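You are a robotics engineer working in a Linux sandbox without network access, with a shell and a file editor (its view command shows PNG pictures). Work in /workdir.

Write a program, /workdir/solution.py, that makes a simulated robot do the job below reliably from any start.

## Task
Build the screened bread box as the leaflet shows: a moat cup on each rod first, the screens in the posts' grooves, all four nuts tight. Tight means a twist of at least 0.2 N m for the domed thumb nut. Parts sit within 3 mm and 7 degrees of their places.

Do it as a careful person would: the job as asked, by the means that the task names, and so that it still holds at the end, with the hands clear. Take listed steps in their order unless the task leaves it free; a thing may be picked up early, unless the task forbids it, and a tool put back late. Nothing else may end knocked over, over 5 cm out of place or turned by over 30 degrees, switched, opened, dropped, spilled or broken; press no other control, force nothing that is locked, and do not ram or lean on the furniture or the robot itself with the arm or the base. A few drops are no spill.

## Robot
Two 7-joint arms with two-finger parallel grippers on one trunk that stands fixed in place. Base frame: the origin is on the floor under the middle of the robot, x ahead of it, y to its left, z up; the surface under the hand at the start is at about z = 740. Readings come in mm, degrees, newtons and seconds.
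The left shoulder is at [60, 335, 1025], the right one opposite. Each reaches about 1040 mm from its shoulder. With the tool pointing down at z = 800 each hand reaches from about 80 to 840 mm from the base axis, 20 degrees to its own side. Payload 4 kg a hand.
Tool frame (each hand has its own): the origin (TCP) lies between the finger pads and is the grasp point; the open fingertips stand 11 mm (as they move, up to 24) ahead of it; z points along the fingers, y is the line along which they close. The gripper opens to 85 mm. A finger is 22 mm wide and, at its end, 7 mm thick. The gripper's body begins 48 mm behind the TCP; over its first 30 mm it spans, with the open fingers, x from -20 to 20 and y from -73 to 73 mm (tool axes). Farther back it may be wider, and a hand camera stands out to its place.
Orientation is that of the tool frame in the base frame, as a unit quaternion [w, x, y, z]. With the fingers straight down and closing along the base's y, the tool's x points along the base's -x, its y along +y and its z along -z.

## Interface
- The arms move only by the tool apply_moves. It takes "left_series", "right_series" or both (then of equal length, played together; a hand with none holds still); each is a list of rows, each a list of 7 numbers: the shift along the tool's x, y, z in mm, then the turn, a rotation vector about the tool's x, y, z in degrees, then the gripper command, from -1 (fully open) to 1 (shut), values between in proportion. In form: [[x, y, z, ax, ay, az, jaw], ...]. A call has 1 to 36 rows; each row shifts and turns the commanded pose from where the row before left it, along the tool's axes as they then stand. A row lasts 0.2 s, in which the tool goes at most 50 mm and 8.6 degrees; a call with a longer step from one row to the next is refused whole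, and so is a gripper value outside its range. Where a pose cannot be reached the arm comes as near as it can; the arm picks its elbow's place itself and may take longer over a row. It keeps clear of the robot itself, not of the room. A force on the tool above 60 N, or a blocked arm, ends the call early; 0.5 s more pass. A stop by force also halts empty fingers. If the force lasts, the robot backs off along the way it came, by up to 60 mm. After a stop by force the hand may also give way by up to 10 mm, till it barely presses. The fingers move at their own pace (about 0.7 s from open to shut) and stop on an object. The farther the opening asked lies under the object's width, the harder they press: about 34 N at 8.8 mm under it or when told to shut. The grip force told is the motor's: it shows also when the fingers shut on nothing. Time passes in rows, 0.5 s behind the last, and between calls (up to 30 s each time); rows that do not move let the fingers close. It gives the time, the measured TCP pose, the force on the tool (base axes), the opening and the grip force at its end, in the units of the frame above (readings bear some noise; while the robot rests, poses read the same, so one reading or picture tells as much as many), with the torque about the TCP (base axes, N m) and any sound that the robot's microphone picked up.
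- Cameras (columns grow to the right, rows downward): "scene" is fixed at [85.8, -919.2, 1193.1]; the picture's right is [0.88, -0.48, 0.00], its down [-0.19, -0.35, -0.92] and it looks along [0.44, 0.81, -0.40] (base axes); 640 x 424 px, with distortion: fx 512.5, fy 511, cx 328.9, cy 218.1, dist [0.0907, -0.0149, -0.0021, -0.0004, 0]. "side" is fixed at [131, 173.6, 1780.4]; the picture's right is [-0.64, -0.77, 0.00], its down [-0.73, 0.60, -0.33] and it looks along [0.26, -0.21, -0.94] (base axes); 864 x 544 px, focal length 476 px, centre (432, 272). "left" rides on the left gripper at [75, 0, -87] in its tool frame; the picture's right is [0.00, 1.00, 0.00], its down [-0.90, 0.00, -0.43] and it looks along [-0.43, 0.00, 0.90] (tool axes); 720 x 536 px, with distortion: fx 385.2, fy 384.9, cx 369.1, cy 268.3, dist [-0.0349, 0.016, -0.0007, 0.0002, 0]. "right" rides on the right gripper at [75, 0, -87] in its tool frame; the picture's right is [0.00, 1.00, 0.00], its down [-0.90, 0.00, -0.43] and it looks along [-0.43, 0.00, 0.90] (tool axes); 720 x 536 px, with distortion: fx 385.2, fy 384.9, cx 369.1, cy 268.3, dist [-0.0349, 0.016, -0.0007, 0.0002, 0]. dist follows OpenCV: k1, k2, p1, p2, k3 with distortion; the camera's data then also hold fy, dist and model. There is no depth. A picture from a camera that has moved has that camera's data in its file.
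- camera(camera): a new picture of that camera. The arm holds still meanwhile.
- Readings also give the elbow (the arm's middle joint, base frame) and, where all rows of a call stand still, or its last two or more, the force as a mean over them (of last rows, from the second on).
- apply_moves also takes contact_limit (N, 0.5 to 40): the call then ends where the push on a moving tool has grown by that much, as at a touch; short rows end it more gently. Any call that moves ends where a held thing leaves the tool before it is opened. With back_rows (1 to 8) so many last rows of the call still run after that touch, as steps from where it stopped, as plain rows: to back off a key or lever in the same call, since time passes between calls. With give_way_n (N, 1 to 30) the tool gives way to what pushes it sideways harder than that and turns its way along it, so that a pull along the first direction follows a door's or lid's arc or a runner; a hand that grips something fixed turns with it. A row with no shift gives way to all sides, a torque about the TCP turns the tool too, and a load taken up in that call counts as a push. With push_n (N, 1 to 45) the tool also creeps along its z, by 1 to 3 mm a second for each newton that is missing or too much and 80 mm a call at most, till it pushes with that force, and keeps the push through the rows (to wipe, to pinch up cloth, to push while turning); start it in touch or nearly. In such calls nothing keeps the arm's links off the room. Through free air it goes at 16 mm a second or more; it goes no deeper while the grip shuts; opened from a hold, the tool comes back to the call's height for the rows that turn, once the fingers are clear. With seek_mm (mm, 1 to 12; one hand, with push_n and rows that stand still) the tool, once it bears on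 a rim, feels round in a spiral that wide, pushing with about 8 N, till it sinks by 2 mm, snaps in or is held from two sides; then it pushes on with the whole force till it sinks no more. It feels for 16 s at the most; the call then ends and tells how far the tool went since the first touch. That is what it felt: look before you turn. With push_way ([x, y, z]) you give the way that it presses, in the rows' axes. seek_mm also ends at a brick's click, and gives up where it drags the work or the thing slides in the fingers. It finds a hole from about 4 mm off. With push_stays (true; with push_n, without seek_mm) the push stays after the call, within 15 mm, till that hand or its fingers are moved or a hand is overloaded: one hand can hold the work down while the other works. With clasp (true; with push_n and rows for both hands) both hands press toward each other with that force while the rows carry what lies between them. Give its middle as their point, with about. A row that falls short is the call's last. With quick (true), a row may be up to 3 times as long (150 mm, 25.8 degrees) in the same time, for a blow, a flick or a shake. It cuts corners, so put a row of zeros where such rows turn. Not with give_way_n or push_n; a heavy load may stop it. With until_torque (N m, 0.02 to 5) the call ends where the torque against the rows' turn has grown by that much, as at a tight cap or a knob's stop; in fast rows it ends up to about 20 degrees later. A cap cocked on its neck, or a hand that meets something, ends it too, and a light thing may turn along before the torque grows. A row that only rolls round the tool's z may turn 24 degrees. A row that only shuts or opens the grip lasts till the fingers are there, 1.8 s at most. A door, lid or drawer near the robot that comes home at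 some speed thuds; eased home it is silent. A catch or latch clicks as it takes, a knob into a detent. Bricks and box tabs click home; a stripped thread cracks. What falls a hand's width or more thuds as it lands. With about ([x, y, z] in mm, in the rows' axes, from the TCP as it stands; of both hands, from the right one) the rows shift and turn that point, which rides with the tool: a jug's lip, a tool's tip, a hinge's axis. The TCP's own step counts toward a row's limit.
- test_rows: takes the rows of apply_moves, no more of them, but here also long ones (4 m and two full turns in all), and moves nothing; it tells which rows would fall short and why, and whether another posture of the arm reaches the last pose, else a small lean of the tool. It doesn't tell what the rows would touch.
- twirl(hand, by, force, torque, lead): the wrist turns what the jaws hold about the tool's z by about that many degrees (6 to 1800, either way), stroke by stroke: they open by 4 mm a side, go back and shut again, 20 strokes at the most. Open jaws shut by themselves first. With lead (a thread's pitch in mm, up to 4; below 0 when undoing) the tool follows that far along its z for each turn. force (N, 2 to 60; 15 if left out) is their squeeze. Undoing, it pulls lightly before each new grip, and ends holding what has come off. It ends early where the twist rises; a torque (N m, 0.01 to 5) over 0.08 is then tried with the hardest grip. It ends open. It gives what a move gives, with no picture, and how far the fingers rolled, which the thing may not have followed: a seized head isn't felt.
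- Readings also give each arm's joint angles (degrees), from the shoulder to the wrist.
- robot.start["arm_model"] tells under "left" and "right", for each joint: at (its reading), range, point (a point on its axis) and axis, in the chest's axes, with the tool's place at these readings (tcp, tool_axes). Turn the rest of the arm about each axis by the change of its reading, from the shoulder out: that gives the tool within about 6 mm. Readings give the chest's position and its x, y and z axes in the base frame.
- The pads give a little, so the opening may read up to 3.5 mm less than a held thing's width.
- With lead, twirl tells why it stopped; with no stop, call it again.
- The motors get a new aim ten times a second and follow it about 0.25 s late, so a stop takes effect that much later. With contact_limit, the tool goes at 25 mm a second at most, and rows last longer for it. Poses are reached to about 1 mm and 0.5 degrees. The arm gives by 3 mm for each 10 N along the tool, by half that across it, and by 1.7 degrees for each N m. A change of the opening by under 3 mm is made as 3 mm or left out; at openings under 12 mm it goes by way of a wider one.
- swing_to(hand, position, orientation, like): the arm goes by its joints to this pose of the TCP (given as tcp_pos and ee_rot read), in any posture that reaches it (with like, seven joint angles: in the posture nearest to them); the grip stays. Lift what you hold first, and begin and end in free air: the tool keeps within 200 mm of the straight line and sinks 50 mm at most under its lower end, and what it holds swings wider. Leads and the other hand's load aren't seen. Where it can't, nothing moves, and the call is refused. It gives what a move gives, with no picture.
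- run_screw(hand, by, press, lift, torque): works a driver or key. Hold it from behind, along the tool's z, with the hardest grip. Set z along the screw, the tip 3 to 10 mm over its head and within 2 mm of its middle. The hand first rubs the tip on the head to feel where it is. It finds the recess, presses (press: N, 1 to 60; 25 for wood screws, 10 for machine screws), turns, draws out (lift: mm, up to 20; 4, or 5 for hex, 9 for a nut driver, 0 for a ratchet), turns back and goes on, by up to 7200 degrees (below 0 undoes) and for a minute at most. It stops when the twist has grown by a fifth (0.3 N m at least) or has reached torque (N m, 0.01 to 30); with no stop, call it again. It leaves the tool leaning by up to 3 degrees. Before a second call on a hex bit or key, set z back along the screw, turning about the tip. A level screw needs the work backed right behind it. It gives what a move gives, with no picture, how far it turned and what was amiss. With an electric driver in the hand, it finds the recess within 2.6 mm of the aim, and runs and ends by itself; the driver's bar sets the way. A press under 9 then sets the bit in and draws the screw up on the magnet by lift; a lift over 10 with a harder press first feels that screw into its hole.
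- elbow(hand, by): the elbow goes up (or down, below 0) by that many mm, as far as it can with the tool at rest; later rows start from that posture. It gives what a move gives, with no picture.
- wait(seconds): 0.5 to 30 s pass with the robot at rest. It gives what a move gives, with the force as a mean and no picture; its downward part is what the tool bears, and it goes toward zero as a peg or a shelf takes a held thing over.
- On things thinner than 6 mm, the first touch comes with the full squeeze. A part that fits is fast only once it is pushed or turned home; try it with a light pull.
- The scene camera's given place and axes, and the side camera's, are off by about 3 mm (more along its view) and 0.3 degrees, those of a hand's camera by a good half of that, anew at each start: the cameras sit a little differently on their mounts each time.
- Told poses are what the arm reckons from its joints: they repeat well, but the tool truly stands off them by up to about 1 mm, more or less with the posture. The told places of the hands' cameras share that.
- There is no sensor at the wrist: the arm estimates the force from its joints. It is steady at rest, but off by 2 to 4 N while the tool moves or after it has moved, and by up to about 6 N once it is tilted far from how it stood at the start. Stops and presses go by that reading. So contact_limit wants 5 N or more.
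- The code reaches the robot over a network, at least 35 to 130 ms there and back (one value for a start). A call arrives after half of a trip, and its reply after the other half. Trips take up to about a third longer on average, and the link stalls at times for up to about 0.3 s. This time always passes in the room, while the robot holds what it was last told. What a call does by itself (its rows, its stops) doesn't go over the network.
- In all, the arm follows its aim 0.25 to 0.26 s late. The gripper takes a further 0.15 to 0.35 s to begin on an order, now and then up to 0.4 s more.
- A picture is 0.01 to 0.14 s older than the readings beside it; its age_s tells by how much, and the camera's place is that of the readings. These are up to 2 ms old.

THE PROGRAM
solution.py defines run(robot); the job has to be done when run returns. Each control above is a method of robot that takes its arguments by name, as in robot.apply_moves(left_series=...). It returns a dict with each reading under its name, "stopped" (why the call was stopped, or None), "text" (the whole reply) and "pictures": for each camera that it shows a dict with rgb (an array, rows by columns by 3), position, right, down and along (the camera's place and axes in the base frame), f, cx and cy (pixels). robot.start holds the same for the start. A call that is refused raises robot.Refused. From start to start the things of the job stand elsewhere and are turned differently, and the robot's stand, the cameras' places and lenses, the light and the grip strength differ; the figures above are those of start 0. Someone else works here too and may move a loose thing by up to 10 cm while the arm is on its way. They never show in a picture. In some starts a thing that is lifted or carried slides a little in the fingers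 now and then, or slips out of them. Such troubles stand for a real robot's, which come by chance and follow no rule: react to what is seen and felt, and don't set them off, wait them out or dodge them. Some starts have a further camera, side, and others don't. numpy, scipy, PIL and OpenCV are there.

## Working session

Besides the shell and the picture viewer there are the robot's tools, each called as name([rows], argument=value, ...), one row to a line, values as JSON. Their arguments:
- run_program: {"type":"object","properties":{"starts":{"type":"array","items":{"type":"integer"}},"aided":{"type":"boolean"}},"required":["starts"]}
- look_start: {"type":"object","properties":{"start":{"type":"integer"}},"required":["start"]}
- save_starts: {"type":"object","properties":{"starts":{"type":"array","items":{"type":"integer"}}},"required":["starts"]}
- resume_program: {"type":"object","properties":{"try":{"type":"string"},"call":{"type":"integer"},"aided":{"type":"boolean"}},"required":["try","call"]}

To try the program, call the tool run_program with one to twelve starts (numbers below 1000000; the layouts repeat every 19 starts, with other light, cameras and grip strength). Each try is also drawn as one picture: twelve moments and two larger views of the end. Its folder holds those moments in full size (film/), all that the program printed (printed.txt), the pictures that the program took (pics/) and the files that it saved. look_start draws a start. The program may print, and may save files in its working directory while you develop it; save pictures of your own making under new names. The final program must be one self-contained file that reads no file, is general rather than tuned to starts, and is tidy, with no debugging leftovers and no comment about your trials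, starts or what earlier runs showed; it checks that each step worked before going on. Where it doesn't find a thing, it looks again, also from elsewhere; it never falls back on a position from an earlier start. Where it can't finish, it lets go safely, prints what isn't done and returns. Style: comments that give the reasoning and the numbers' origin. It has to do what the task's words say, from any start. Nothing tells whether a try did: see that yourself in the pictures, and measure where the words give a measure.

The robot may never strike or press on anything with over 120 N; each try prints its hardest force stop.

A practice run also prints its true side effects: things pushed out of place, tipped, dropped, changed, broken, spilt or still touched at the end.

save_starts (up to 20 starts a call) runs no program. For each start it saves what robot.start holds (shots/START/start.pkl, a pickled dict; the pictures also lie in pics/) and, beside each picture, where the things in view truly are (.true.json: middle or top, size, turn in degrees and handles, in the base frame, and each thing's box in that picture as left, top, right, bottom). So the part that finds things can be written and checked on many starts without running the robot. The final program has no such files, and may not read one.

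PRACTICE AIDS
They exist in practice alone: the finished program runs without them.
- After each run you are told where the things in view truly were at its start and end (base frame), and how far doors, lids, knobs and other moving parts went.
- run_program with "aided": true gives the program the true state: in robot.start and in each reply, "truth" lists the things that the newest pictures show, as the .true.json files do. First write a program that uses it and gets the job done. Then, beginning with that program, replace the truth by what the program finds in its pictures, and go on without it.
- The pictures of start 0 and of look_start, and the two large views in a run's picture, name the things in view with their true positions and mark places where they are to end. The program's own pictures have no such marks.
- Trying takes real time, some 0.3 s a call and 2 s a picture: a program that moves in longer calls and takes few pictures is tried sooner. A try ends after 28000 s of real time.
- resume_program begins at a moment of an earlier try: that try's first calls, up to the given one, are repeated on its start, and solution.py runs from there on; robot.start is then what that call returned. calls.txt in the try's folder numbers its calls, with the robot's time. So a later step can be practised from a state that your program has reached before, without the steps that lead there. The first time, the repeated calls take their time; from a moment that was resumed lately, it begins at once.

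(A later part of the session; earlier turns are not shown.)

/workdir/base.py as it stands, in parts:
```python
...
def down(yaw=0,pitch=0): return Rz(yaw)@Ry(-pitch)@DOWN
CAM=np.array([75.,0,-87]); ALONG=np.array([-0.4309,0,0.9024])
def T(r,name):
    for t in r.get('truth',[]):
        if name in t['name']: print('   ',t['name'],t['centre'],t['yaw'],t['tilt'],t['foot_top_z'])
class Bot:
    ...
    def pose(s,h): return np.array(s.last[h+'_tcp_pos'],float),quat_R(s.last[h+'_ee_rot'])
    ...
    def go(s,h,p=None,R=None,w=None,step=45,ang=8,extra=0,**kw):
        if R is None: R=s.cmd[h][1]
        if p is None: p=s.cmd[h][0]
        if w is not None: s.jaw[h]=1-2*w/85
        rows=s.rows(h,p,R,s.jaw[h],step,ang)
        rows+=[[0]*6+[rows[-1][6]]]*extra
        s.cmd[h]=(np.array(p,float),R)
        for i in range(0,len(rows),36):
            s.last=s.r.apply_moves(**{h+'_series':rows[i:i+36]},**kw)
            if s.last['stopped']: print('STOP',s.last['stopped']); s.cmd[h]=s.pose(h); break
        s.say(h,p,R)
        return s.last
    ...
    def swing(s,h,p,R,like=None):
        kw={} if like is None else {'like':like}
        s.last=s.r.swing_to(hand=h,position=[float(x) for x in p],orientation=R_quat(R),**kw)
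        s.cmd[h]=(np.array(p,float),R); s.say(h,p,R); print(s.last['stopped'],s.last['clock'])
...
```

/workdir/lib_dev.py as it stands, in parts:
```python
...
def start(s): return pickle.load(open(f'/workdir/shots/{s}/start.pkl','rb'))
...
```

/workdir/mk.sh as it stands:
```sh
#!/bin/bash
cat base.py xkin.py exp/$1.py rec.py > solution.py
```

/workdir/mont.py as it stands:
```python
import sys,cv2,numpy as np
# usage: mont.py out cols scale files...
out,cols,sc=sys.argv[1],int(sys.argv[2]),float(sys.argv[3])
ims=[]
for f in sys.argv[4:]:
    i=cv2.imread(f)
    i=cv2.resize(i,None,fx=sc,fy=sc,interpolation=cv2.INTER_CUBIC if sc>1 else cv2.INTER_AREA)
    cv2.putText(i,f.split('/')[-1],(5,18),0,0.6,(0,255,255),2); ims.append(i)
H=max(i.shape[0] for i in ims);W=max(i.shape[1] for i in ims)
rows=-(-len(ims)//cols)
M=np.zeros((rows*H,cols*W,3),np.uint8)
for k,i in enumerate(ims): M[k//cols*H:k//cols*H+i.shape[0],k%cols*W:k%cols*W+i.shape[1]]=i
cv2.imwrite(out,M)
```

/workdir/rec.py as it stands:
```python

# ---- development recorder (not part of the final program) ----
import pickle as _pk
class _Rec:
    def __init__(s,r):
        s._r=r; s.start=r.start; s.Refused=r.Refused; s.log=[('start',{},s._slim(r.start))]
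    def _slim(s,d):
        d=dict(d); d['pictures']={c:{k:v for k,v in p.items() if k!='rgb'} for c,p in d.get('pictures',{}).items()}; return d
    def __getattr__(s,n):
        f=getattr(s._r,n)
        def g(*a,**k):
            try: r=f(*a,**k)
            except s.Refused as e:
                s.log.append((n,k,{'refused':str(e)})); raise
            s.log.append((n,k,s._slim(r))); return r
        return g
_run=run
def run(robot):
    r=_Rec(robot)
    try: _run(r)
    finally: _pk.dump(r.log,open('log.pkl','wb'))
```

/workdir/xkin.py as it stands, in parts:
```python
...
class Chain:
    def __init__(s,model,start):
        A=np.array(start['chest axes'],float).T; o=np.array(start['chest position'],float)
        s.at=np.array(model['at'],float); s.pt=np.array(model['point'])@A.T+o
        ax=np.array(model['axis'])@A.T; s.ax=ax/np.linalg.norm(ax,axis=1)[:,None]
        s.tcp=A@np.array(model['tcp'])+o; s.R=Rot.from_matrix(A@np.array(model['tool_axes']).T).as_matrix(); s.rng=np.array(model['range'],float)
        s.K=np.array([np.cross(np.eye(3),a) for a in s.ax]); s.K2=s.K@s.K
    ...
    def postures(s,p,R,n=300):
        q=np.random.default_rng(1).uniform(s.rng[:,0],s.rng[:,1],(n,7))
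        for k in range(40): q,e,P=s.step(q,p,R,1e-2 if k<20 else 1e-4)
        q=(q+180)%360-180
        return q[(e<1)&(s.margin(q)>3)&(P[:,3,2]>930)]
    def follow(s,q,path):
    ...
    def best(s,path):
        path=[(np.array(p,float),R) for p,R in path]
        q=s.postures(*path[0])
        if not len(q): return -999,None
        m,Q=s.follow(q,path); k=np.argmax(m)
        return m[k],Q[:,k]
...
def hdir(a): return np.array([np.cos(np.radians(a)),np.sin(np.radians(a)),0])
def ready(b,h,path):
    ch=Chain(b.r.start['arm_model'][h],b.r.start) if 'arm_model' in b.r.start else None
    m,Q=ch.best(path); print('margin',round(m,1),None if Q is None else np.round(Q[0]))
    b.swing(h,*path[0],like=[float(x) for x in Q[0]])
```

View /workdir/v1.png

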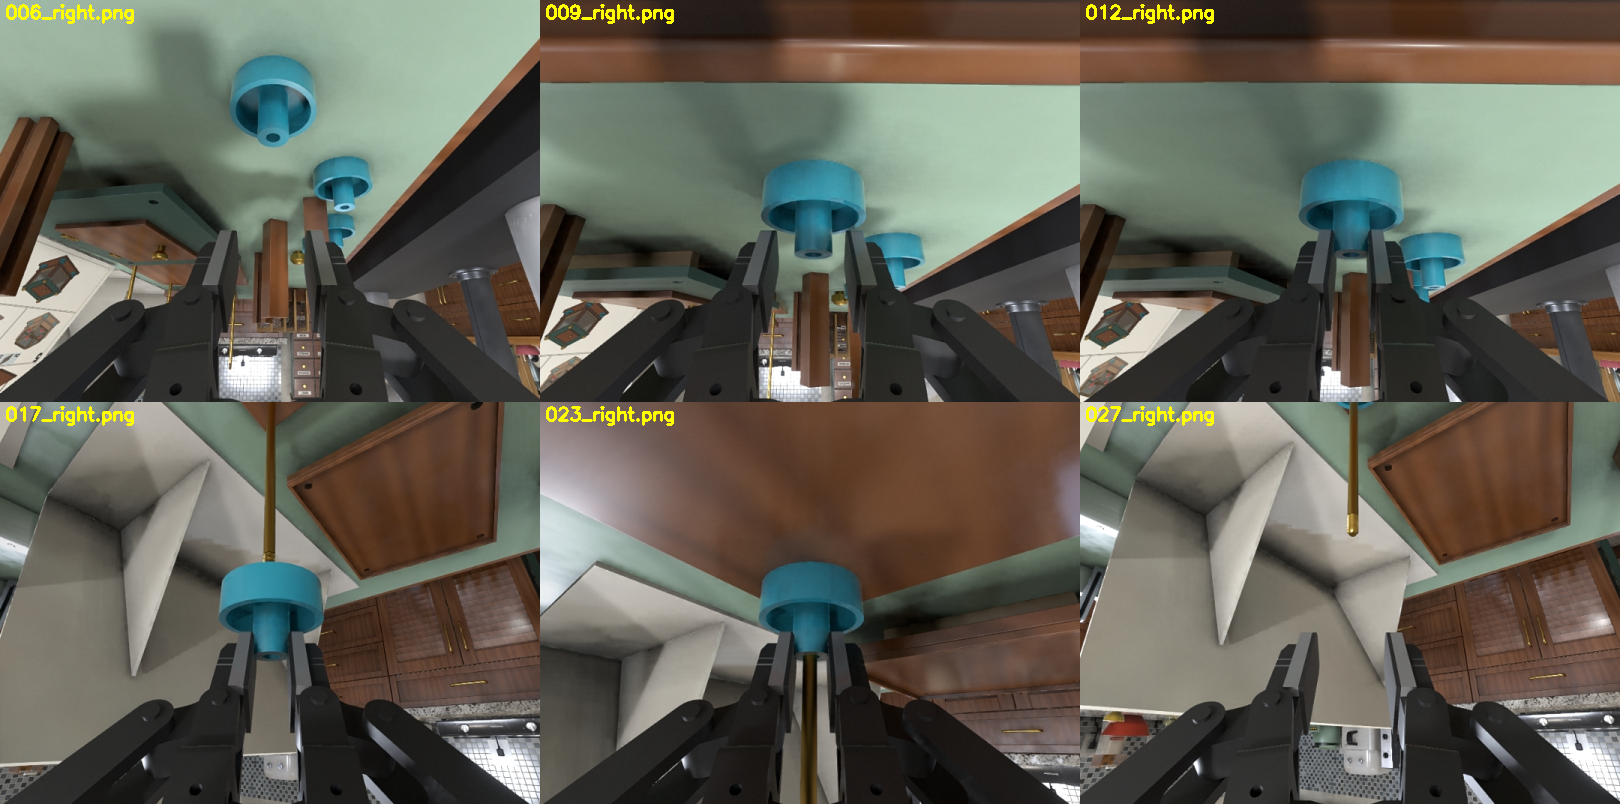

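```bash
cd /workdir && python - <<'E'
from lib_dev import *
d=start(0)
open('xstart.py','w').write('START0='+repr({k:d[k] for k in('arm_model','chest position','chest axes')})+'\n')
E
sed -i "s/ch=Chain(b.r.start\['arm_model'\]\[h\],b.r.start) if 'arm_model' in b.r.start else None/ch=Chain(START0['arm_model'][h],START0)/" xkin.py
cat >> xkin.py <<'E'
up=lambda p,z:np.array([p[0],p[1],z])
def near(r,name,c):
    L=[t for t in r.get('truth',[]) if name in t['name']]
    if L:
        t=min(L,key=lambda t:np.linalg.norm(np.array(t['centre'][:2])-c[:2])); print('   ',t['name'],t['centre'],t['yaw'],t['tilt'],t['foot_top_z']); return t
def seek(b,h,n=8,mm=4):
    S=b.cmd[h][1]
    r=b.last=b.r.apply_moves(**{h+'_series':[[0]*6+[b.jaw[h]]]*3},push_n=n,seek_mm=mm,push_way=[float(x) for x in S.T@-Z]); print('seek',r['stopped'],[v for k,v in r.items() if 'went' in k],r['clock'])
    b.cmd[h]=(b.pose(h)[0],S)
E
echo 'cat base.py xstart.py xkin.py exp/$1.py rec.py > solution.py' > mk.sh
sed -i "s/print('STOP',s.last\['stopped'\])/print('STOP',s.last['stopped'][:70])/" base.py
cat > exp/cup2.py <<'E'
def cup_tcp(c,yaw,t=39,b=19):
    R=down(yaw,t); corner=np.array(c,float)+b*Z
    return corner-R@[11,0,24],R
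def cup(b,c,y0,rod,y1):
    h='right'; robot=b.r; c=np.array(c,float); rod=np.array(rod,float)
    p,R=cup_tcp(c,y0); q,S=cup_tcp(rod,y1)
    b.go(h,up(b.cmd[h][0],1080))
    ready(b,h,[(up(p,1080),R),(p,R),(up(p,1000),R),(up(q,1000),S),(q,S)])
    b.go(h,p+10*Z,w=30); b.go(h,p,step=5,contact_limit=8)
    b.go(h,w=0)
    b.go(h,up(p,1000)); b.go(h,up(q,1000),S)
    b.go(h,q+175*Z,step=10)
    r=b.go(h,q+150*Z,step=4,contact_limit=6)
    if r['stopped']:
        seek(b,h); q[:2]=b.pose(h)[0][:2]
    b.go(h,q-4*Z,step=5,contact_limit=6)
    b.go(h,w=30)
    b.go(h,up(q,1000)); r=robot.camera(camera=h); near(r,'cup',rod); near(r,'plinth',rod)
def side(a,phi,cam):
    u=hdir(a); z=u*np.cos(np.radians(phi))-Z*np.sin(np.radians(phi)); x=cam*np.cross(Z,u)
    return np.stack([x,np.cross(z,x),z],1)
def stcp(corner,Rr,w,s,tip=24):
    return corner+Rr[:,1]*np.sign(Rr[2,1])*w/2+Rr[:,2]*(s-tip)
def run(robot):
    b=Bot(robot)
    cup(b,[293,-211,740],280,[441,50,756],320)
    cup(b,[285,-281,740],265,[441,-130,756],300)
    b.go('right',[400,-400,1080])
    ch=Chain(START0['arm_model']['left'],START0)
    for cam in(1,-1):
        e=np.array([541,231,762.])-105*hdir(-94.3); f=np.array([511,-40,788.])-105*hdir(-90)
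        path=[(up(e,1000),side(-94.3,30,cam)),(e+12*Z,side(-94.3,30,cam)),(e+40*Z,side(-94.3,10,cam)),(up(e,950),side(-94.3,0,cam)),(up(f,950),side(-90,0,cam)),(up(f,820),side(-90,5,cam)),(up(f,800),side(-90,30,cam))]
        m,Q=ch.best(path); print(cam,m,np.round(Q))
E
bash mk.sh cup2; tail -3 runs/008_start0/calls.txt | cut -c1-200
```

```text
43 79.7 s apply_moves
44 81.4 s apply_moves
45 81.5 s camera
```

resume_program(try="008_start0", call=45, aided=true)

```text
start 0: the program crashed; ended at 84 s after 2 calls; force stops 0; side effects: none; picture: runs/009_start0/film.png
truly, at the start (base frame, mm): bread box plinth middle [510.0, -40.0, 831.0], turned -90.0 degrees; rimmed floor board middle [541.0, 231.0, 768.0], turned -94.0 degrees; green roof board middle [501.0, -295.0, 769.0], turned -81.0 degrees; moat cup middle [293.0, -211.0, 756.0], turned -91.0 degrees; grooved post middle [371.0, -141.0, 792.0], turned -62.0 degrees; moat cup middle [285.0, -281.0, 756.0], turned -95.0 degrees; grooved post middle [354.0, -276.0, 792.0], turned 65.0 degrees; moat cup middle [300.0, -391.0, 756.0], turned -90.0 degrees; grooved post middle [315.0, -335.0, 792.0], turned 7.0 degrees; moat cup middle [355.0, -477.0, 756.0], turned 70.0 degrees; grooved post middle [504.0, -446.0, 792.0], turned -178.0 degrees; long fly screen middle [383.0, 245.0, 798.0], turned -105.0 degrees; long fly screen middle [350.0, 254.0, 798.0], turned -105.0 degrees; short fly screen middle [317.0, 263.0, 798.0], turned -105.0 degrees; short fly screen middle [284.0, 271.0, 798.0], turned -105.0 degrees; domed thumb nut middle [348.0, -10.0, 750.0], turned -51.0 degrees
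truly, at the end (base frame, mm): bread box plinth middle [511.0, -40.0, 831.0], turned -90.0 degrees; rimmed floor board middle [541.0, 231.0, 768.0], turned -94.0 degrees; green roof board middle [501.0, -295.0, 769.0], turned -81.0 degrees; moat cup middle [293.0, -211.0, 756.0], turned -91.0 degrees; grooved post middle [371.0, -141.0, 792.0], turned -62.0 degrees; moat cup middle [285.0, -281.0, 756.0], turned -95.0 degrees; grooved post middle [354.0, -276.0, 792.0], turned 65.0 degrees; moat cup middle [580.0, -129.0, 772.0], turned -102.0 degrees; grooved post middle [315.0, -335.0, 792.0], turned 7.0 degrees; moat cup middle [581.0, 51.0, 772.0], turned 32.0 degrees; grooved post middle [504.0, -446.0, 792.0], turned -178.0 degrees; long fly screen middle [383.0, 245.0, 798.0], turned -105.0 degrees; long fly screen middle [350.0, 254.0, 798.0], turned -105.0 degrees; short fly screen middle [317.0, 263.0, 798.0], turned -105.0 degrees; short fly screen middle [284.0, 271.0, 798.0], turned -105.0 degrees; domed thumb nut middle [348.0, -10.0, 750.0], turned -51.0 degrees
r [ 580.1 -134.7 1080. ] e [ 0.3 -0.7 -1.2] [0. 0. 0.] F [0.5, -0.4, 0.8] w 30.3 J [-32, 47, -71, 71, 9, 71, -115]
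margin 25.5 [-74. -58. -66.  99. -15.  92. 111.]
Traceback (most recent call last):
  File "solution.py", line 166, in run
    try: _run(r)
         ~~~~^^^
  File "solution.py", line 139, in run
    cup(b,[293,-211,740],280,[441,50,756],320)
    ~~~^^^^^^^^^^^^^^^^^^^^^^^^^^^^^^^^^^^^^^^
  File "solution.py", line 121, in cup
    ready(b,h,[(up(p,1080),R),(p,R),(up(p,1000),R),(up(q,1000),S),(q,S)])
    ~~~~~^^^^^^^^^^^^^^^^^^^^^^^^^^^^^^^^^^^^^^^^^^^^^^^^^^^^^^^^^^^^^^^^
  File "solution.py", line 104, in ready
    b.swing(h,*path[0],like=[float(x) for x in Q[0]])
    ~~~~~~~^^^^^^^^^^^^^^^^^^^^^^^^^^^^^^^^^^^^^^^^^^
  File "solution.py", line 46, in swing
    s.last=s.r.swing_to(hand=h,position=[float(x) for x in p],orientation=R_quat(R),**kw)
           ~~~~~~~~~~~~^^^^^^^^^^^^^^^^^^^^^^^^^^^^^^^^^^^^^^^^^^^^^^^^^^^^^^^^^^^^^^^^^^
  File "solution.py", line 158, in g
    try: r=f(*a,**k)
           ~^^^^^^^^
Refused: it found no way there; nothing moved
```

```bash
cd /workdir && python - <<'E'
s=open('xkin.py').read()
a=s.index('def ready'); b=s.index('up=lambda')
s=s[:a]+'''def ready(b,h,path):
    ch=Chain(START0['arm_model'][h],START0)
    path=[(np.array(p,float),R) for p,R in path]
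    q=ch.postures(*path[0],n=600); q=q[q[:,1]>0]; m,Q=ch.follow(q,path)
    d=np.abs(q-np.array(b.last[h+'_joint angles']))
    sc=np.minimum(m,20)-0.03*d[:,:6].max(1)-0.01*d[:,6]
    for k in np.argsort(-sc)[:12]:
        try:
            b.swing(h,*path[0],like=[float(x) for x in q[k]]); print('margin',round(m[k],1),np.round(Q[[0,-1],k]).tolist()); return
        except b.r.Refused as e: print('refused',np.round(q[k]))
    raise Exception('no swing')
'''+s[b:]
open('xkin.py','w').write(s)
E
bash mk.sh cup2
```

```text
(no output)
```

resume_program(try="008_start0", call=45, aided=true)

```text
start 0: the program ran to its end; ended at 151 s after 28 calls; force stops 0; side effects: none; picture: runs/010_start0/film.png
truly, at the start (base frame, mm): bread box plinth middle [510.0, -40.0, 831.0], turned -90.0 degrees; rimmed floor board middle [541.0, 231.0, 768.0], turned -94.0 degrees; green roof board middle [501.0, -295.0, 769.0], turned -81.0 degrees; moat cup middle [293.0, -211.0, 756.0], turned -91.0 degrees; grooved post middle [371.0, -141.0, 792.0], turned -62.0 degrees; moat cup middle [285.0, -281.0, 756.0], turned -95.0 degrees; grooved post middle [354.0, -276.0, 792.0], turned 65.0 degrees; moat cup middle [300.0, -391.0, 756.0], turned -90.0 degrees; grooved post middle [315.0, -335.0, 792.0], turned 7.0 degrees; moat cup middle [355.0, -477.0, 756.0], turned 70.0 degrees; grooved post middle [504.0, -446.0, 792.0], turned -178.0 degrees; long fly screen middle [383.0, 245.0, 798.0], turned -105.0 degrees; long fly screen middle [350.0, 254.0, 798.0], turned -105.0 degrees; short fly screen middle [317.0, 263.0, 798.0], turned -105.0 degrees; short fly screen middle [284.0, 271.0, 798.0], turned -105.0 degrees; domed thumb nut middle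 [348.0, -10.0, 750.0], turned -51.0 degrees
truly, at the end (base frame, mm): bread box plinth middle [511.0, -41.0, 831.0], turned -90.0 degrees; rimmed floor board middle [541.0, 231.0, 768.0], turned -94.0 degrees; green roof board middle [501.0, -295.0, 769.0], turned -81.0 degrees; moat cup middle [441.0, 49.0, 772.0], turned -63.0 degrees; grooved post middle [371.0, -141.0, 792.0], turned -62.0 degrees; moat cup middle [442.0, -132.0, 772.0], turned -60.0 degrees; grooved post middle [354.0, -276.0, 792.0], turned 65.0 degrees; moat cup middle [581.0, -130.0, 772.0], turned -101.0 degrees; grooved post middle [315.0, -335.0, 792.0], turned 7.0 degrees; moat cup middle [581.0, 50.0, 772.0], turned 32.0 degrees; grooved post middle [504.0, -446.0, 792.0], turned -178.0 degrees; long fly screen middle [383.0, 245.0, 798.0], turned -105.0 degrees; long fly screen middle [350.0, 254.0, 798.0], turned -105.0 degrees; short fly screen middle [317.0, 263.0, 798.0], turned -105.0 degrees; short fly screen middle [284.0, 271.0, 798.0], turned -105.0 degrees; domed thumb nut middle [348.0, -10.0, 750.0], turned -51.0 degrees
080. ] e [-0.6 -1.1 -0.7] [ 0.32 -0.07  0.15] F [0.6, -1.9, -0.4] w 30.0 J [54, 38, -26, 62, 51, 100, 64]
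r [ 285.6 -274.5 1080. ] e [ 0.1  0.3 -0.4] [ 0.09  0.16 -0.13] F [1.8, -0.5, 0.3] w 30.0 J [14, 11, -37, 104, 27, 102, 30]
None 126.1
margin 17.3 [[13.0, 11.0, -38.0, 104.0, 27.0, 102.0, 29.0], [32.0, 53.0, -34.0, 102.0, 63.0, 76.0, 19.0]]
r [ 285.6 -274.5  794.6] e [-0.4  0.4 -0.6] [-0.12  0.22  0.02] F [0.0, 0.1, 1.1] w 30.0 J [26, 46, -27, 125, 46, 62, -7]
r [ 285.6 -274.5  784.6] e [-0.2  0.6 -0.2] [ 0.03  0.16 -0.13] F [0.9, -1.0, 1.2] w 30.0 J [26, 47, -27, 125, 47, 60, -8]
r [ 285.6 -274.5  784.6] e [ 0.   0.4 -0.1] [ 0.06  0.19 -0.05] F [0.8, 1.0, 1.7] w 15.9 J [26, 47, -27, 125, 47, 60, -8]
r [ 285.6 -274.5 1000. ] e [-0.3  0.6  0.3] [ 0.13  0.11 -0.03] F [1.9, -0.4, -0.2] w 15.9 J [17, 17, -36, 113, 28, 90, 21]
r [ 437.7 -124.3 1000. ] e [ 0.1 -0.3  0.8] [ 0.1   0.06 -0.2 ] F [1.0, -0.3, 1.3] w 15.9 J [28, 34, -40, 91, 51, 93, 40]
r [ 437.7 -124.3  975.6] e [-0.  -0.4 -0.3] [-0.04  0.06  0.15] F [1.6, 0.2, -0.1] w 15.9 J [28, 36, -40, 94, 52, 90, 38]
r [ 437.7 -124.3  950.6] e [-0.2 -0.2  0.4] [0.24 0.03 0.11] F [1.2, 0.8, 0.7] w 15.9 J [28, 37, -39, 96, 53, 87, 35]
STOP stopped in row 31 (right hand): the force on the tool changed by as mu
r [ 437.7 -124.3  796.6] e [ 0.6 -1.3  3.9] [0.06 0.01 0.19] F [1.1, 0.4, 1.7] w 15.9 J [32, 53, -33, 102, 62, 75, 19]
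r [ 438.3 -125.6  800.5] e [-0.1 -0.7 -0.1] [0. 0. 0.] F [0.8, 1.0, 1.2] w 30.0 J [32, 53, -33, 102, 63, 75, 19]
r [ 437.7 -124.3 1000. ] e [-0.1 -0.2  0.3] [-0.06  0.03 -0.13] F [1.5, -1.9, -0.6] w 30.0 J [28, 34, -40, 91, 50, 92, 41]
    moat cup [442.0, -132.0, 772.0] -60.0 0 [756.0, 788.0]
    bread box plinth [511.0, -41.0, 831.0] -90.0 0 [740.0, 921.0]
r [ 400 -400 1080] e [-0.7  0.4  0.7] [-0.09  0.05 -0.03] F [2.1, -0.8, 0.8] w 30.0 J [-10, -4, -30, 116, 41, 65, 83]
1 26.145804710757346 [[127. -54. 134.  75. -20.  85.  24.]
 [130. -75. 141.  76. -12.  69.  38.]
 [127. -87. 136.  67. -18.  85.  40.]
 [124. -79. 130.  71. -27.  91.  32.]
 [136. -79. 120. 106. -43.  44.  49.]
 [139. -89. 128. 100. -37.  42.  55.]
 [148. -69. 135. 106. -38.  29.  44.]]
-1 23.698940202527353 [[ 130.  -52.  140.   75.  -24.   87. -153.]
 [ 132.  -74.  146.   76.  -18.   71. -138.]
 [ 129.  -85.  142.   66.  -22.   86. -137.]
 [ 126.  -77.  135.   71.  -31.   93. -145.]
 [ 138.  -76.  125.  106.  -50.   48. -126.]
 [ 142.  -86.  133.  100.  -44.   46. -119.]
 [ 150.  -67.  139.  106.  -45.   32. -130.]]
```

```bash
cd /workdir && cat >> xkin.py <<'E'
def side(a,phi,cam):
    u=hdir(a); z=u*np.cos(np.radians(phi))-Z*np.sin(np.radians(phi)); x=cam*np.cross(Z,u)
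    return np.stack([x,np.cross(z,x),z],1)
def stcp(corner,Rr,w,s,tip=24):
    return corner+Rr[:,1]*np.sign(Rr[2,1])*w/2+Rr[:,2]*(s-tip)
def view(b,h,c,yaw,pitch):
    R=down(yaw,pitch); b.go(h,np.array(c,float)-R@CAM,R); return b.r.camera(camera=h)
E
cat > exp/floor.py <<'E'
def run(robot):
    b=Bot(robot); h='left'; cam=1
    a=-94.2; u=hdir(a); c=np.array([541.5,231.3,762]); e=c-105*u; P=np.array([511,-41,788.]); f=P-105*hdir(-90)
    R=down(-180,-25); ready(b,'right',[(np.array([470,-41,1180])-R@CAM,R)]); b.go('right',w=85); robot.camera(camera='right')
    S=lambda phi,a=a:side(a,phi,cam)
    b.go(h,[450,400,1080])
    ready(b,h,[(up(e-50*u,1050),S(30)),(e+12*Z,S(30)),(e+40*Z,S(10)),(up(e,950),S(0)),(up(f,950),S(0,-90)),(up(f,820),S(5,-90)),(up(f,800),S(30,-90))])
    p=stcp(e-2*Z,S(30),36,26,21)
    b.go(h,p-S(30)[:,2]*45+[0,0,20],w=36)
    b.go(h,p-S(30)[:,2]*35)
    b.go(h,p,contact_limit=8,step=8)
    for hh,phi,w in ((12,25,32),(24,19,26),(35,12,20),(35,12,0)):
        b.go(h,stcp(e+hh*Z+u*hh*hh/340,S(phi),max(w,13),26,21+(36-max(w,13))*3/23),S(phi),w=w,step=4,ang=2)
        near(robot.camera(camera='right'),'floor',c)
    b.go(h,stcp(e+90*Z,S(0),13,26),S(0),step=8,ang=2)
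    b.go(h,stcp(e+175*Z,S(0),13,26),step=20)
    b.go(h,stcp(up(f,937),S(0,-90),13,26),S(0,-90),step=20)
    for k in range(2):
        r=robot.camera(camera='right'); t=near(r,'floor',c); near(r,'plinth',c)
        d=P-t['centre']; d[2]=0
        b.go(h,b.cmd[h][0]+d)
    robot.camera(camera='left');robot.camera(camera='scene')
    r=b.go(h,b.cmd[h][0]-35*Z,step=2,contact_limit=6)
    r=robot.camera(camera='right'); t=near(r,'floor',c); near(r,'plinth',c); robot.camera(camera='left')
E
bash mk.sh floor;  tail -1 runs/010_start0/calls.txt | cut -c1-200
```

```text
73 150.8 s apply_moves
```

resume_program(try="010_start0", call=73, aided=true)

```text
start 0: the program ran to its end; ended at 194 s after 28 calls; force stops 0; side effects: fs floor is still touched; picture: runs/011_start0/film.png
truly, at the start (base frame, mm): bread box plinth middle [510.0, -40.0, 831.0], turned -90.0 degrees; rimmed floor board middle [541.0, 231.0, 768.0], turned -94.0 degrees; green roof board middle [501.0, -295.0, 769.0], turned -81.0 degrees; moat cup middle [293.0, -211.0, 756.0], turned -91.0 degrees; grooved post middle [371.0, -141.0, 792.0], turned -62.0 degrees; moat cup middle [285.0, -281.0, 756.0], turned -95.0 degrees; grooved post middle [354.0, -276.0, 792.0], turned 65.0 degrees; moat cup middle [300.0, -391.0, 756.0], turned -90.0 degrees; grooved post middle [315.0, -335.0, 792.0], turned 7.0 degrees; moat cup middle [355.0, -477.0, 756.0], turned 70.0 degrees; grooved post middle [504.0, -446.0, 792.0], turned -178.0 degrees; long fly screen middle [383.0, 245.0, 798.0], turned -105.0 degrees; long fly screen middle [350.0, 254.0, 798.0], turned -105.0 degrees; short fly screen middle [317.0, 263.0, 798.0], turned -105.0 degrees; short fly screen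 middle [284.0, 271.0, 798.0], turned -105.0 degrees; domed thumb nut middle [348.0, -10.0, 750.0], turned -51.0 degrees
truly, at the end (base frame, mm): bread box plinth middle [511.0, -41.0, 831.0], turned -90.0 degrees; rimmed floor board middle [511.0, -41.0, 929.0], turned -90.0 degrees; green roof board middle [501.0, -295.0, 769.0], turned -81.0 degrees; moat cup middle [441.0, 49.0, 772.0], turned -61.0 degrees; grooved post middle [371.0, -141.0, 792.0], turned -62.0 degrees; moat cup middle [442.0, -132.0, 772.0], turned -60.0 degrees; grooved post middle [354.0, -276.0, 792.0], turned 65.0 degrees; moat cup middle [582.0, -129.0, 772.0], turned -101.0 degrees; grooved post middle [315.0, -335.0, 792.0], turned 7.0 degrees; moat cup middle [580.0, 51.0, 772.0], turned 32.0 degrees; grooved post middle [504.0, -446.0, 792.0], turned -178.0 degrees; long fly screen middle [383.0, 245.0, 798.0], turned -105.0 degrees; long fly screen middle [350.0, 254.0, 798.0], turned -105.0 degrees; short fly screen middle [317.0, 263.0, 798.0], turned -105.0 degrees; short fly screen middle [284.0, 271.0, 798.0], turned -105.0 degrees; domed thumb nut middle [348.0, -10.0, 750.0], turned -51.0 degrees
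F [0.5, 1.5, 1.7] w 85.1 J [-52, 56, -49, 61, -18, 96, 17]
None 172.2
margin 20.1 [[-53.0, 57.0, -51.0, 61.0, -17.0, 95.0, 16.0], [-31.0, 72.0, -49.0, 104.0, -32.0, 26.0, 37.0]]
l [551.1 361.6 815.6] e [ 0.4 -1.  -0.1] [-0.32 -0.18  0.21] F [0.9, 1.3, 1.0] w 36.3 J [-50, 74, -43, 72, -11, 74, 32]
l [550.4 353.  790.6] e [ 0.4 -0.9 -0.5] [-0.16 -0.18  0.21] F [0.2, 2.0, 1.9] w 36.3 J [-50, 76, -42, 73, -10, 72, 34]
l [548.2 322.7 773.1] e [0.7 0.5 0.8] [-0.07 -0.19  0.2 ] F [1.1, 3.1, 3.6] w 35.9 J [-48, 77, -42, 76, -11, 66, 34]
l [548.4 324.8 786.6] e [-0.2  0.2 -0. ] [ 0.01  0.02 -0.03] F [1.7, 1.1, -1.3] w 32.6 J [-49, 79, -44, 74, -12, 71, 35]
    rimmed floor board [541.0, 229.0, 773.0] -95.0 4 [759.0, 786.0]
l [548.5 326.6 797.1] e [ 0.3 -0.1  0.2] [ 0.06  0.15 -0.13] F [0.6, 0.3, -0.3] w 26.3 J [-50, 83, -46, 70, -13, 76, 35]
    rimmed floor board [541.0, 226.0, 777.0] -95.0 8 [756.0, 797.0]
l [548.6 327.5 806.2] e [ 0.1 -0.5 -0.3] [ 0.01 -0.12 -0.13] F [0.8, 2.8, -2.0] w 20.4 J [-51, 87, -47, 67, -15, 81, 36]
    rimmed floor board [541.0, 223.0, 781.0] -95.0 12 [753.0, 808.0]
l [548.7 329.1 802.9] e [-0.1 -1.1 -0.7] [ 0.42 -0.13 -0.13] F [1.4, 3.1, 0.4] w 12.6 J [-51, 87, -47, 67, -15, 81, 36]
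    rimmed floor board [541.0, 223.0, 781.0] -94.0 11 [754.0, 808.0]
l [549.  334.  858.5] e [ 0.1 -0.  -0.3] [ 0.    0.08 -0.09] F [1.6, 3.5, -3.1] w 12.6 J [-52, 90, -51, 64, -20, 89, 35]
l [549.  334.  943.5] e [ 0.2 -0.6  0. ] [ 0.    0.08 -0.09] F [1.9, 3.0, -3.1] w 12.6 J [-54, 81, -53, 69, -25, 89, 30]
l [511.   62.  943.5] e [-0.1 -0.7 -0.3] [-0.08  0.16 -0.  ] F [0.1, 3.5, -1.5] w 12.6 J [-42, 84, -64, 103, -38, 40, 45]
    rimmed floor board [511.0, -40.0, 946.0] -91.0 1 [937.0, 955.0]
    bread box plinth [511.0, -41.0, 831.0] -90.0 0 [740.0, 921.0]
l [511.   61.  943.5] e [-0.2 -0.7 -0.2] [-0.08  0.16 -0.  ] F [0.2, 2.9, -1.0] w 12.6 J [-42, 84, -64, 103, -38, 40, 45]
    rimmed floor board [511.0, -41.0, 946.0] -90.0 1 [937.0, 955.0]
    bread box plinth [511.0, -41.0, 831.0] -90.0 0 [740.0, 921.0]
l [511.   61.  943.5] e [-0.2 -0.6 -0.1] [-0.08  0.08  0.08] F [0.2, 2.9, -1.1] w 12.6 J [-42, 84, -64, 103, -38, 40, 45]
STOP stopped in row 12 (left hand): the force on the tool changed by as muc
l [511.   61.  908.5] e [-0.4 -0.2 17.6] [-0.08  0.08  0.08] F [1.3, 3.5, -1.7] w 12.6 J [-42, 85, -63, 102, -37, 40, 46]
    rimmed floor board [511.0, -41.0, 929.0] -90.0 2 [920.0, 939.0]
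    bread box plinth [511.0, -41.0, 831.0] -90.0 0 [740.0, 921.0]
```

```bash
cd /workdir && ls runs/011_start0/pics/*.png | tr '\n' ' '; python mont.py v1.png 2 1 $(ls runs/011_start0/pics/*right.png | tail -2) $(ls runs/011_start0/pics/*left.png | tail -1) $(ls runs/011_start0/pics/*scene.png | tail -1)
```

```text
runs/011_start0/pics/098_right.png runs/011_start0/pics/106_right.png runs/011_start0/pics/108_right.png runs/011_start0/pics/110_right.png runs/011_start0/pics/113_right.png runs/011_start0/pics/117_right.png runs/011_start0/pics/119_right.png runs/011_start0/pics/121_left.png runs/011_start0/pics/122_scene.png runs/011_start0/pics/124_right.png runs/011_start0/pics/125_left.png 
```

View /workdir/v1.png

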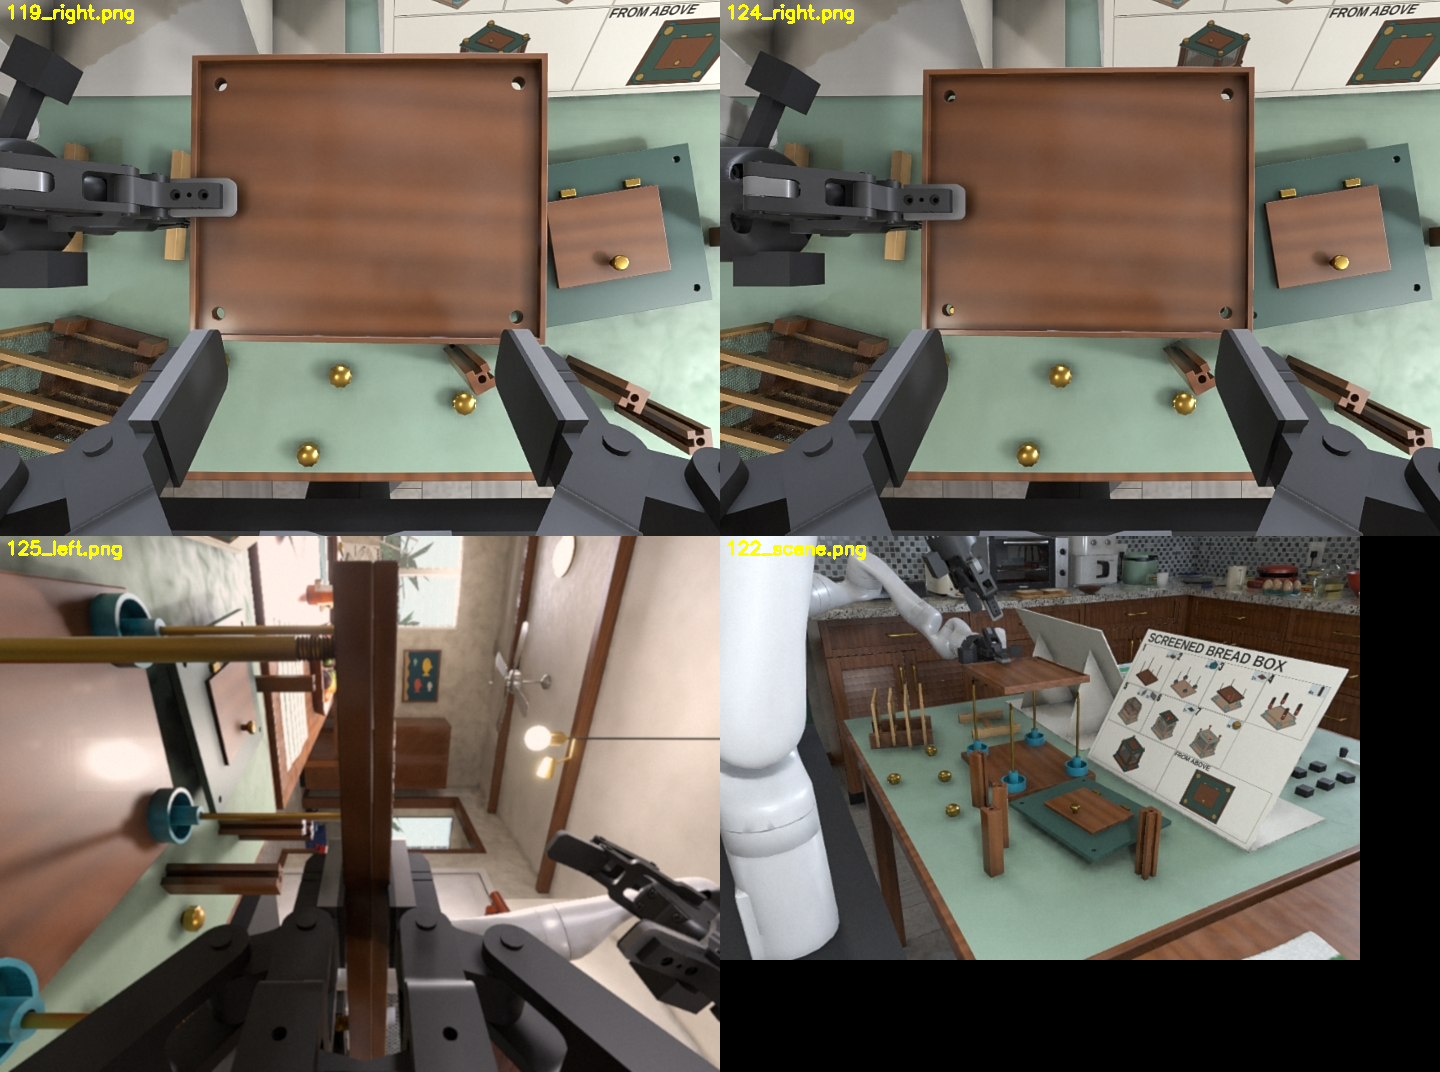

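```bash
cd /workdir && cat > exp/floor2.py <<'E'
def run(robot):
    b=Bot(robot); h='left'; cam=1
    P=np.array([511,-41,788.]); c=P; u=hdir(-90)
    S=lambda phi,a=-89.5:side(a,phi,cam)
    p0=np.array([510.2,61,0])
    b.go(h,up(p0,940),S(0))
    r=robot.camera(camera='right'); t=near(r,'floor',c)
    r=b.go(h,up(p0,905),step=2,contact_limit=6)
    r=robot.camera(camera='right'); t=near(r,'floor',c); near(r,'plinth',c); robot.camera(camera='left')
    if b.last['stopped']: return
    r=b.go(h,up(p0,830),step=5,contact_limit=8)
    r=robot.camera(camera='right'); t=near(r,'floor',c); near(r,'plinth',c); robot.camera(camera='left')
    e=up(p0,788)-3*u; s=21
    for hh,phi,w in ((30,4,0),(18,4,0),(17,10,19),(12,16,25),(6,22,30),(0,26,34),(-5,26,34)):
        b.go(h,stcp(e+hh*Z,S(phi),max(w,13),s,24-(max(w,13)-13)*3/23),S(phi),w=w,step=3,ang=2,contact_limit=10)
        r=robot.camera(camera='right'); t=near(r,'floor',c); near(r,'plinth',c)
        if hh in(18,0): robot.camera(camera='left')
    b.go(h,b.cmd[h][0]-S(26)[:,2]*40,step=8)
    b.go(h,b.cmd[h][0]-u*30+200*Z)
    r=robot.camera(camera='right'); t=near(r,'floor',c); near(r,'plinth',c)
E
bash mk.sh floor2;  tail -1 runs/011_start0/calls.txt | cut -c1-200
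```

```text
101 194.4 s camera
```

resume_program(try="011_start0", call=101, aided=true)

```text
start 0: the program ran to its end; ended at 198 s after 5 calls; force stops 0; side effects: fs floor is still touched; picture: runs/012_start0/film.png
truly, at the start (base frame, mm): bread box plinth middle [510.0, -40.0, 831.0], turned -90.0 degrees; rimmed floor board middle [541.0, 231.0, 768.0], turned -94.0 degrees; green roof board middle [501.0, -295.0, 769.0], turned -81.0 degrees; moat cup middle [293.0, -211.0, 756.0], turned -91.0 degrees; grooved post middle [371.0, -141.0, 792.0], turned -62.0 degrees; moat cup middle [285.0, -281.0, 756.0], turned -95.0 degrees; grooved post middle [354.0, -276.0, 792.0], turned 65.0 degrees; moat cup middle [300.0, -391.0, 756.0], turned -90.0 degrees; grooved post middle [315.0, -335.0, 792.0], turned 7.0 degrees; moat cup middle [355.0, -477.0, 756.0], turned 70.0 degrees; grooved post middle [504.0, -446.0, 792.0], turned -178.0 degrees; long fly screen middle [383.0, 245.0, 798.0], turned -105.0 degrees; long fly screen middle [350.0, 254.0, 798.0], turned -105.0 degrees; short fly screen middle [317.0, 263.0, 798.0], turned -105.0 degrees; short fly screen middle [284.0, 271.0, 798.0], turned -105.0 degrees; domed thumb nut middle [348.0, -10.0, 750.0], turned -51.0 degrees
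truly, at the end (base frame, mm): bread box plinth middle [511.0, -41.0, 831.0], turned -90.0 degrees; rimmed floor board middle [512.0, -46.0, 930.0], turned -90.0 degrees; green roof board middle [501.0, -295.0, 769.0], turned -81.0 degrees; moat cup middle [441.0, 48.0, 772.0], turned -61.0 degrees; grooved post middle [371.0, -141.0, 792.0], turned -62.0 degrees; moat cup middle [442.0, -132.0, 772.0], turned -60.0 degrees; grooved post middle [354.0, -276.0, 792.0], turned 65.0 degrees; moat cup middle [582.0, -129.0, 772.0], turned -101.0 degrees; grooved post middle [315.0, -335.0, 792.0], turned 7.0 degrees; moat cup middle [580.0, 51.0, 772.0], turned 32.0 degrees; grooved post middle [504.0, -446.0, 792.0], turned -178.0 degrees; long fly screen middle [383.0, 245.0, 798.0], turned -105.0 degrees; long fly screen middle [350.0, 254.0, 798.0], turned -105.0 degrees; short fly screen middle [317.0, 263.0, 798.0], turned -105.0 degrees; short fly screen middle [284.0, 271.0, 798.0], turned -105.0 degrees; domed thumb nut middle [348.0, -10.0, 750.0], turned -51.0 degrees
l [510.2  61.  940. ] e [ 0.5  0.9 -0.4] [-0.    0.16 -0.01] F [0.2, 4.2, -3.4] w 12.6 J [-42, 84, -64, 103, -38, 39, 45]
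    rimmed floor board [512.0, -46.0, 941.0] -90.0 1 [932.0, 950.0]
STOP stopped in row 9 (left hand): the force on the tool changed by as much
l [510.2  61.  905. ] e [ 0.3  0.4 22.7] [-0.16  0.08 -0.09] F [2.0, 3.8, 0.3] w 12.6 J [-42, 86, -63, 102, -38, 39, 46]
    rimmed floor board [512.0, -46.0, 930.0] -90.0 1 [921.0, 939.0]
    bread box plinth [511.0, -41.0, 831.0] -90.0 0 [740.0, 921.0]
```

```bash
cd /workdir && python - <<'E'
s=open('exp/floor2.py').read()
s=s.replace('''    r=robot.camera(camera='right'); t=near(r,'floor',c)
    r=b.go(h,up(p0,905)''','''    r=robot.camera(camera='right'); t=near(r,'floor',c)
    p0=p0+up(P-t['centre'],0)+[0.3,0,0]; b.go(h,up(p0,935)); r=robot.camera(camera='right'); t=near(r,'floor',c)
    r=b.go(h,up(p0,905)''').replace("e=up(p0,788)-3*u; s=21","e=up(p0,788); e[1]=64; s=24-(p0[1]-64)")
open('exp/floor2.py','w').write(s)
E
bash mk.sh floor2
```

```text
(no output)
```

resume_program(try="011_start0", call=101, aided=true)

```text
start 0: the program ran to its end; ended at 217 s after 29 calls; force stops 0; side effects: none; picture: runs/013_start0/film.png
truly, at the start (base frame, mm): bread box plinth middle [510.0, -40.0, 831.0], turned -90.0 degrees; rimmed floor board middle [541.0, 231.0, 768.0], turned -94.0 degrees; green roof board middle [501.0, -295.0, 769.0], turned -81.0 degrees; moat cup middle [293.0, -211.0, 756.0], turned -91.0 degrees; grooved post middle [371.0, -141.0, 792.0], turned -62.0 degrees; moat cup middle [285.0, -281.0, 756.0], turned -95.0 degrees; grooved post middle [354.0, -276.0, 792.0], turned 65.0 degrees; moat cup middle [300.0, -391.0, 756.0], turned -90.0 degrees; grooved post middle [315.0, -335.0, 792.0], turned 7.0 degrees; moat cup middle [355.0, -477.0, 756.0],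 turned 70.0 degrees; grooved post middle [504.0, -446.0, 792.0], turned -178.0 degrees; long fly screen middle [383.0, 245.0, 798.0], turned -105.0 degrees; long fly screen middle [350.0, 254.0, 798.0], turned -105.0 degrees; short fly screen middle [317.0, 263.0, 798.0], turned -105.0 degrees; short fly screen middle [284.0, 271.0, 798.0], turned -105.0 degrees; domed thumb nut middle [348.0, -10.0, 750.0], turned -51.0 degrees
truly, at the end (base frame, mm): bread box plinth middle [511.0, -41.0, 831.0], turned -90.0 degrees; rimmed floor board middle [512.0, -41.0, 794.0], turned -90.0 degrees; green roof board middle [501.0, -295.0, 769.0], turned -81.0 degrees; moat cup middle [441.0, 48.0, 772.0], turned -61.0 degrees; grooved post middle [371.0, -141.0, 792.0], turned -62.0 degrees; moat cup middle [442.0, -132.0, 772.0], turned -60.0 degrees; grooved post middle [354.0, -276.0, 792.0], turned 65.0 degrees; moat cup middle [582.0, -130.0, 772.0], turned -101.0 degrees; grooved post middle [315.0, -335.0, 792.0], turned 7.0 degrees; moat cup middle [580.0, 50.0, 772.0], turned 32.0 degrees; grooved post middle [504.0, -446.0, 792.0], turned -178.0 degrees; long fly screen middle [383.0, 245.0, 798.0], turned -105.0 degrees; long fly screen middle [350.0, 254.0, 798.0], turned -105.0 degrees; short fly screen middle [317.0, 263.0, 798.0], turned -105.0 degrees; short fly screen middle [284.0, 271.0, 798.0], turned -105.0 degrees; domed thumb nut middle [348.0, -10.0, 750.0], turned -51.0 degrees
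 [898.0, 916.0]
    bread box plinth [511.0, -41.0, 831.0] -90.0 0 [740.0, 921.0]
l [509.5  66.  830. ] e [ 0.3  0.2 -0.8] [ 0.   -0.16 -0.01] F [0.5, 3.6, -1.4] w 12.6 J [-41, 96, -57, 96, -32, 42, 52]
    rimmed floor board [511.0, -41.0, 831.0] -90.0 1 [822.0, 840.0]
    bread box plinth [511.0, -41.0, 831.0] -90.0 0 [740.0, 921.0]
l [509.5  65.5 824.6] e [ 0.5  0.8 -0.6] [ 0.21 -0.18 -0.02] F [-1.6, 5.4, -0.7] w 12.6 J [-40, 92, -56, 98, -33, 39, 50]
    rimmed floor board [511.0, -41.0, 819.0] -90.0 3 [807.0, 831.0]
    bread box plinth [511.0, -41.0, 831.0] -90.0 0 [740.0, 921.0]
l [509.5  65.5 812.6] e [ 0.6  0.4 -0.8] [-0.03 -0.18  0.14] F [0.9, 3.8, -1.3] w 12.6 J [-40, 94, -56, 97, -32, 40, 51]
    rimmed floor board [512.0, -41.0, 807.0] -90.0 3 [795.0, 819.0]
    bread box plinth [511.0, -41.0, 831.0] -90.0 0 [740.0, 921.0]
l [509.5  63.5 814.6] e [-0.1  0.5 -0.7] [ 0.14 -0.22  0.13] F [2.2, 3.0, 0.1] w 19.2 J [-39, 88, -55, 100, -33, 35, 49]
    rimmed floor board [511.0, -41.0, 802.0] -89.0 5 [787.0, 817.0]
    bread box plinth [511.0, -41.0, 831.0] -90.0 0 [740.0, 921.0]
l [509.5  61.  812.1] e [ 0.5  0.4 -0. ] [-0.15  0.07  0.16] F [0.8, 3.4, -0.4] w 25.2 J [-37, 83, -54, 102, -34, 31, 46]
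    rimmed floor board [511.0, -41.0, 800.0] -89.0 3 [788.0, 812.0]
    bread box plinth [511.0, -41.0, 831.0] -90.0 0 [740.0, 921.0]
l [509.6  58.2 807.8] e [0.3 0.6 0.2] [-0.08 -0.31  0.26] F [-0.1, 4.0, -1.2] w 30.3 J [-35, 78, -53, 103, -34, 28, 43]
    rimmed floor board [511.0, -42.0, 797.0] -90.0 1 [788.0, 806.0]
    bread box plinth [511.0, -41.0, 831.0] -90.0 0 [740.0, 921.0]
l [509.6  55.9 803. ] e [ 0.3  0.5 -0.3] [-0.01 -0.09  0.23] F [-0.3, 2.6, 0.0] w 34.4 J [-32, 75, -51, 104, -34, 26, 41]
    rimmed floor board [512.0, -41.0, 794.0] -90.0 0 [788.0, 801.0]
    bread box plinth [511.0, -41.0, 831.0] -90.0 0 [740.0, 921.0]
l [509.6  55.9 798. ] e [ 0.   0.2 -0.2] [-0.01 -0.09  0.23] F [-0.3, 1.8, -0.2] w 34.4 J [-32, 76, -51, 104, -34, 26, 41]
    rimmed floor board [512.0, -41.0, 794.0] -90.0 0 [788.0, 801.0]
    bread box plinth [511.0, -41.0, 831.0] -90.0 0 [740.0, 921.0]
l [509.3  91.8 815.5] e [0.6 1.  0. ] [-0.01 -0.09  0.23] F [0.3, 0.2, 0.9] w 34.4 J [-36, 72, -50, 104, -33, 31, 40]
l [ 509.3  121.8 1015.5] e [0.1 0.1 0.1] [ 0.15 -0.08  0.23] F [-0.2, 2.5, 0.9] w 34.4 J [-42, 47, -55, 101, -36, 51, 22]
    rimmed floor board [512.0, -41.0, 794.0] -90.0 0 [788.0, 801.0]
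    bread box plinth [511.0, -41.0, 831.0] -90.0 0 [740.0, 921.0]
```

```bash
cd /workdir && cat > exp/post.py <<'E'
def post(b,c,psi,k,t,rod,psi1,off=(0,0)):
    h='right'; robot=b.r; c=np.array(c,float); rod=np.array(rod,float)
    R=down(psi1+90*k,t); y1=psi1+90*k; y0=psi+90*k
    y0=(y0+320)%360-320; y1=(y1+320)%360-320
    R=down(y0,t); S=down(y1,t); p=up(c,837); q=up(rod,893)+[*off,0]
    mid=[(up(p+(q-p)*f,1040),down(y0+(y1-y0)*f,t)) for f in(.33,.66,1)]
    b.go(h,up(b.cmd[h][0],1080))
    ready(b,h,[(up(p,1080),R),(p,R),(up(p,1040),R)]+mid+[(q,S)])
    b.go(h,p+60*Z,w=36); robot.camera(camera=h); b.go(h,p,step=5,contact_limit=8)
    b.go(h,w=0);near(robot.camera(camera=h),'post',c)
    b.go(h,up(p,1040))
    for m in mid: b.go(h,*m)
    t_=near(robot.camera(camera=h),'post',rod)
    b.go(h,q+132*Z,step=10)
    r=b.go(h,q+110*Z,step=4,contact_limit=6)
    if r['stopped']:
        near(robot.camera(camera=h),'post',rod)
        seek(b,h); q[:2]=b.pose(h)[0][:2]; near(robot.camera(camera=h),'post',rod)
    b.go(h,q-4*Z,step=5,contact_limit=7)
    b.go(h,w=36)
    b.go(h,up(q,980)); r=robot.camera(camera=h); near(r,'post',rod); near(r,'plinth',rod)
def run(robot):
    b=Bot(robot)
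    b.go('left',[400,450,1080])
    post(b,[504,-446],-178,-2,30,[581,49.5],180)
    post(b,[371,-141],-62,-1,-25,[581.5,-130.5],90,(0,2.8))
    post(b,[315,-335],7,-1,0,[441.5,-131.5],0,(2.8,0))
    post(b,[354,-276],65,2,0,[441,48.5],270)
E
bash mk.sh post;  tail -1 runs/013_start0/calls.txt | cut -c1-200
```

```text
130 216.5 s camera
```

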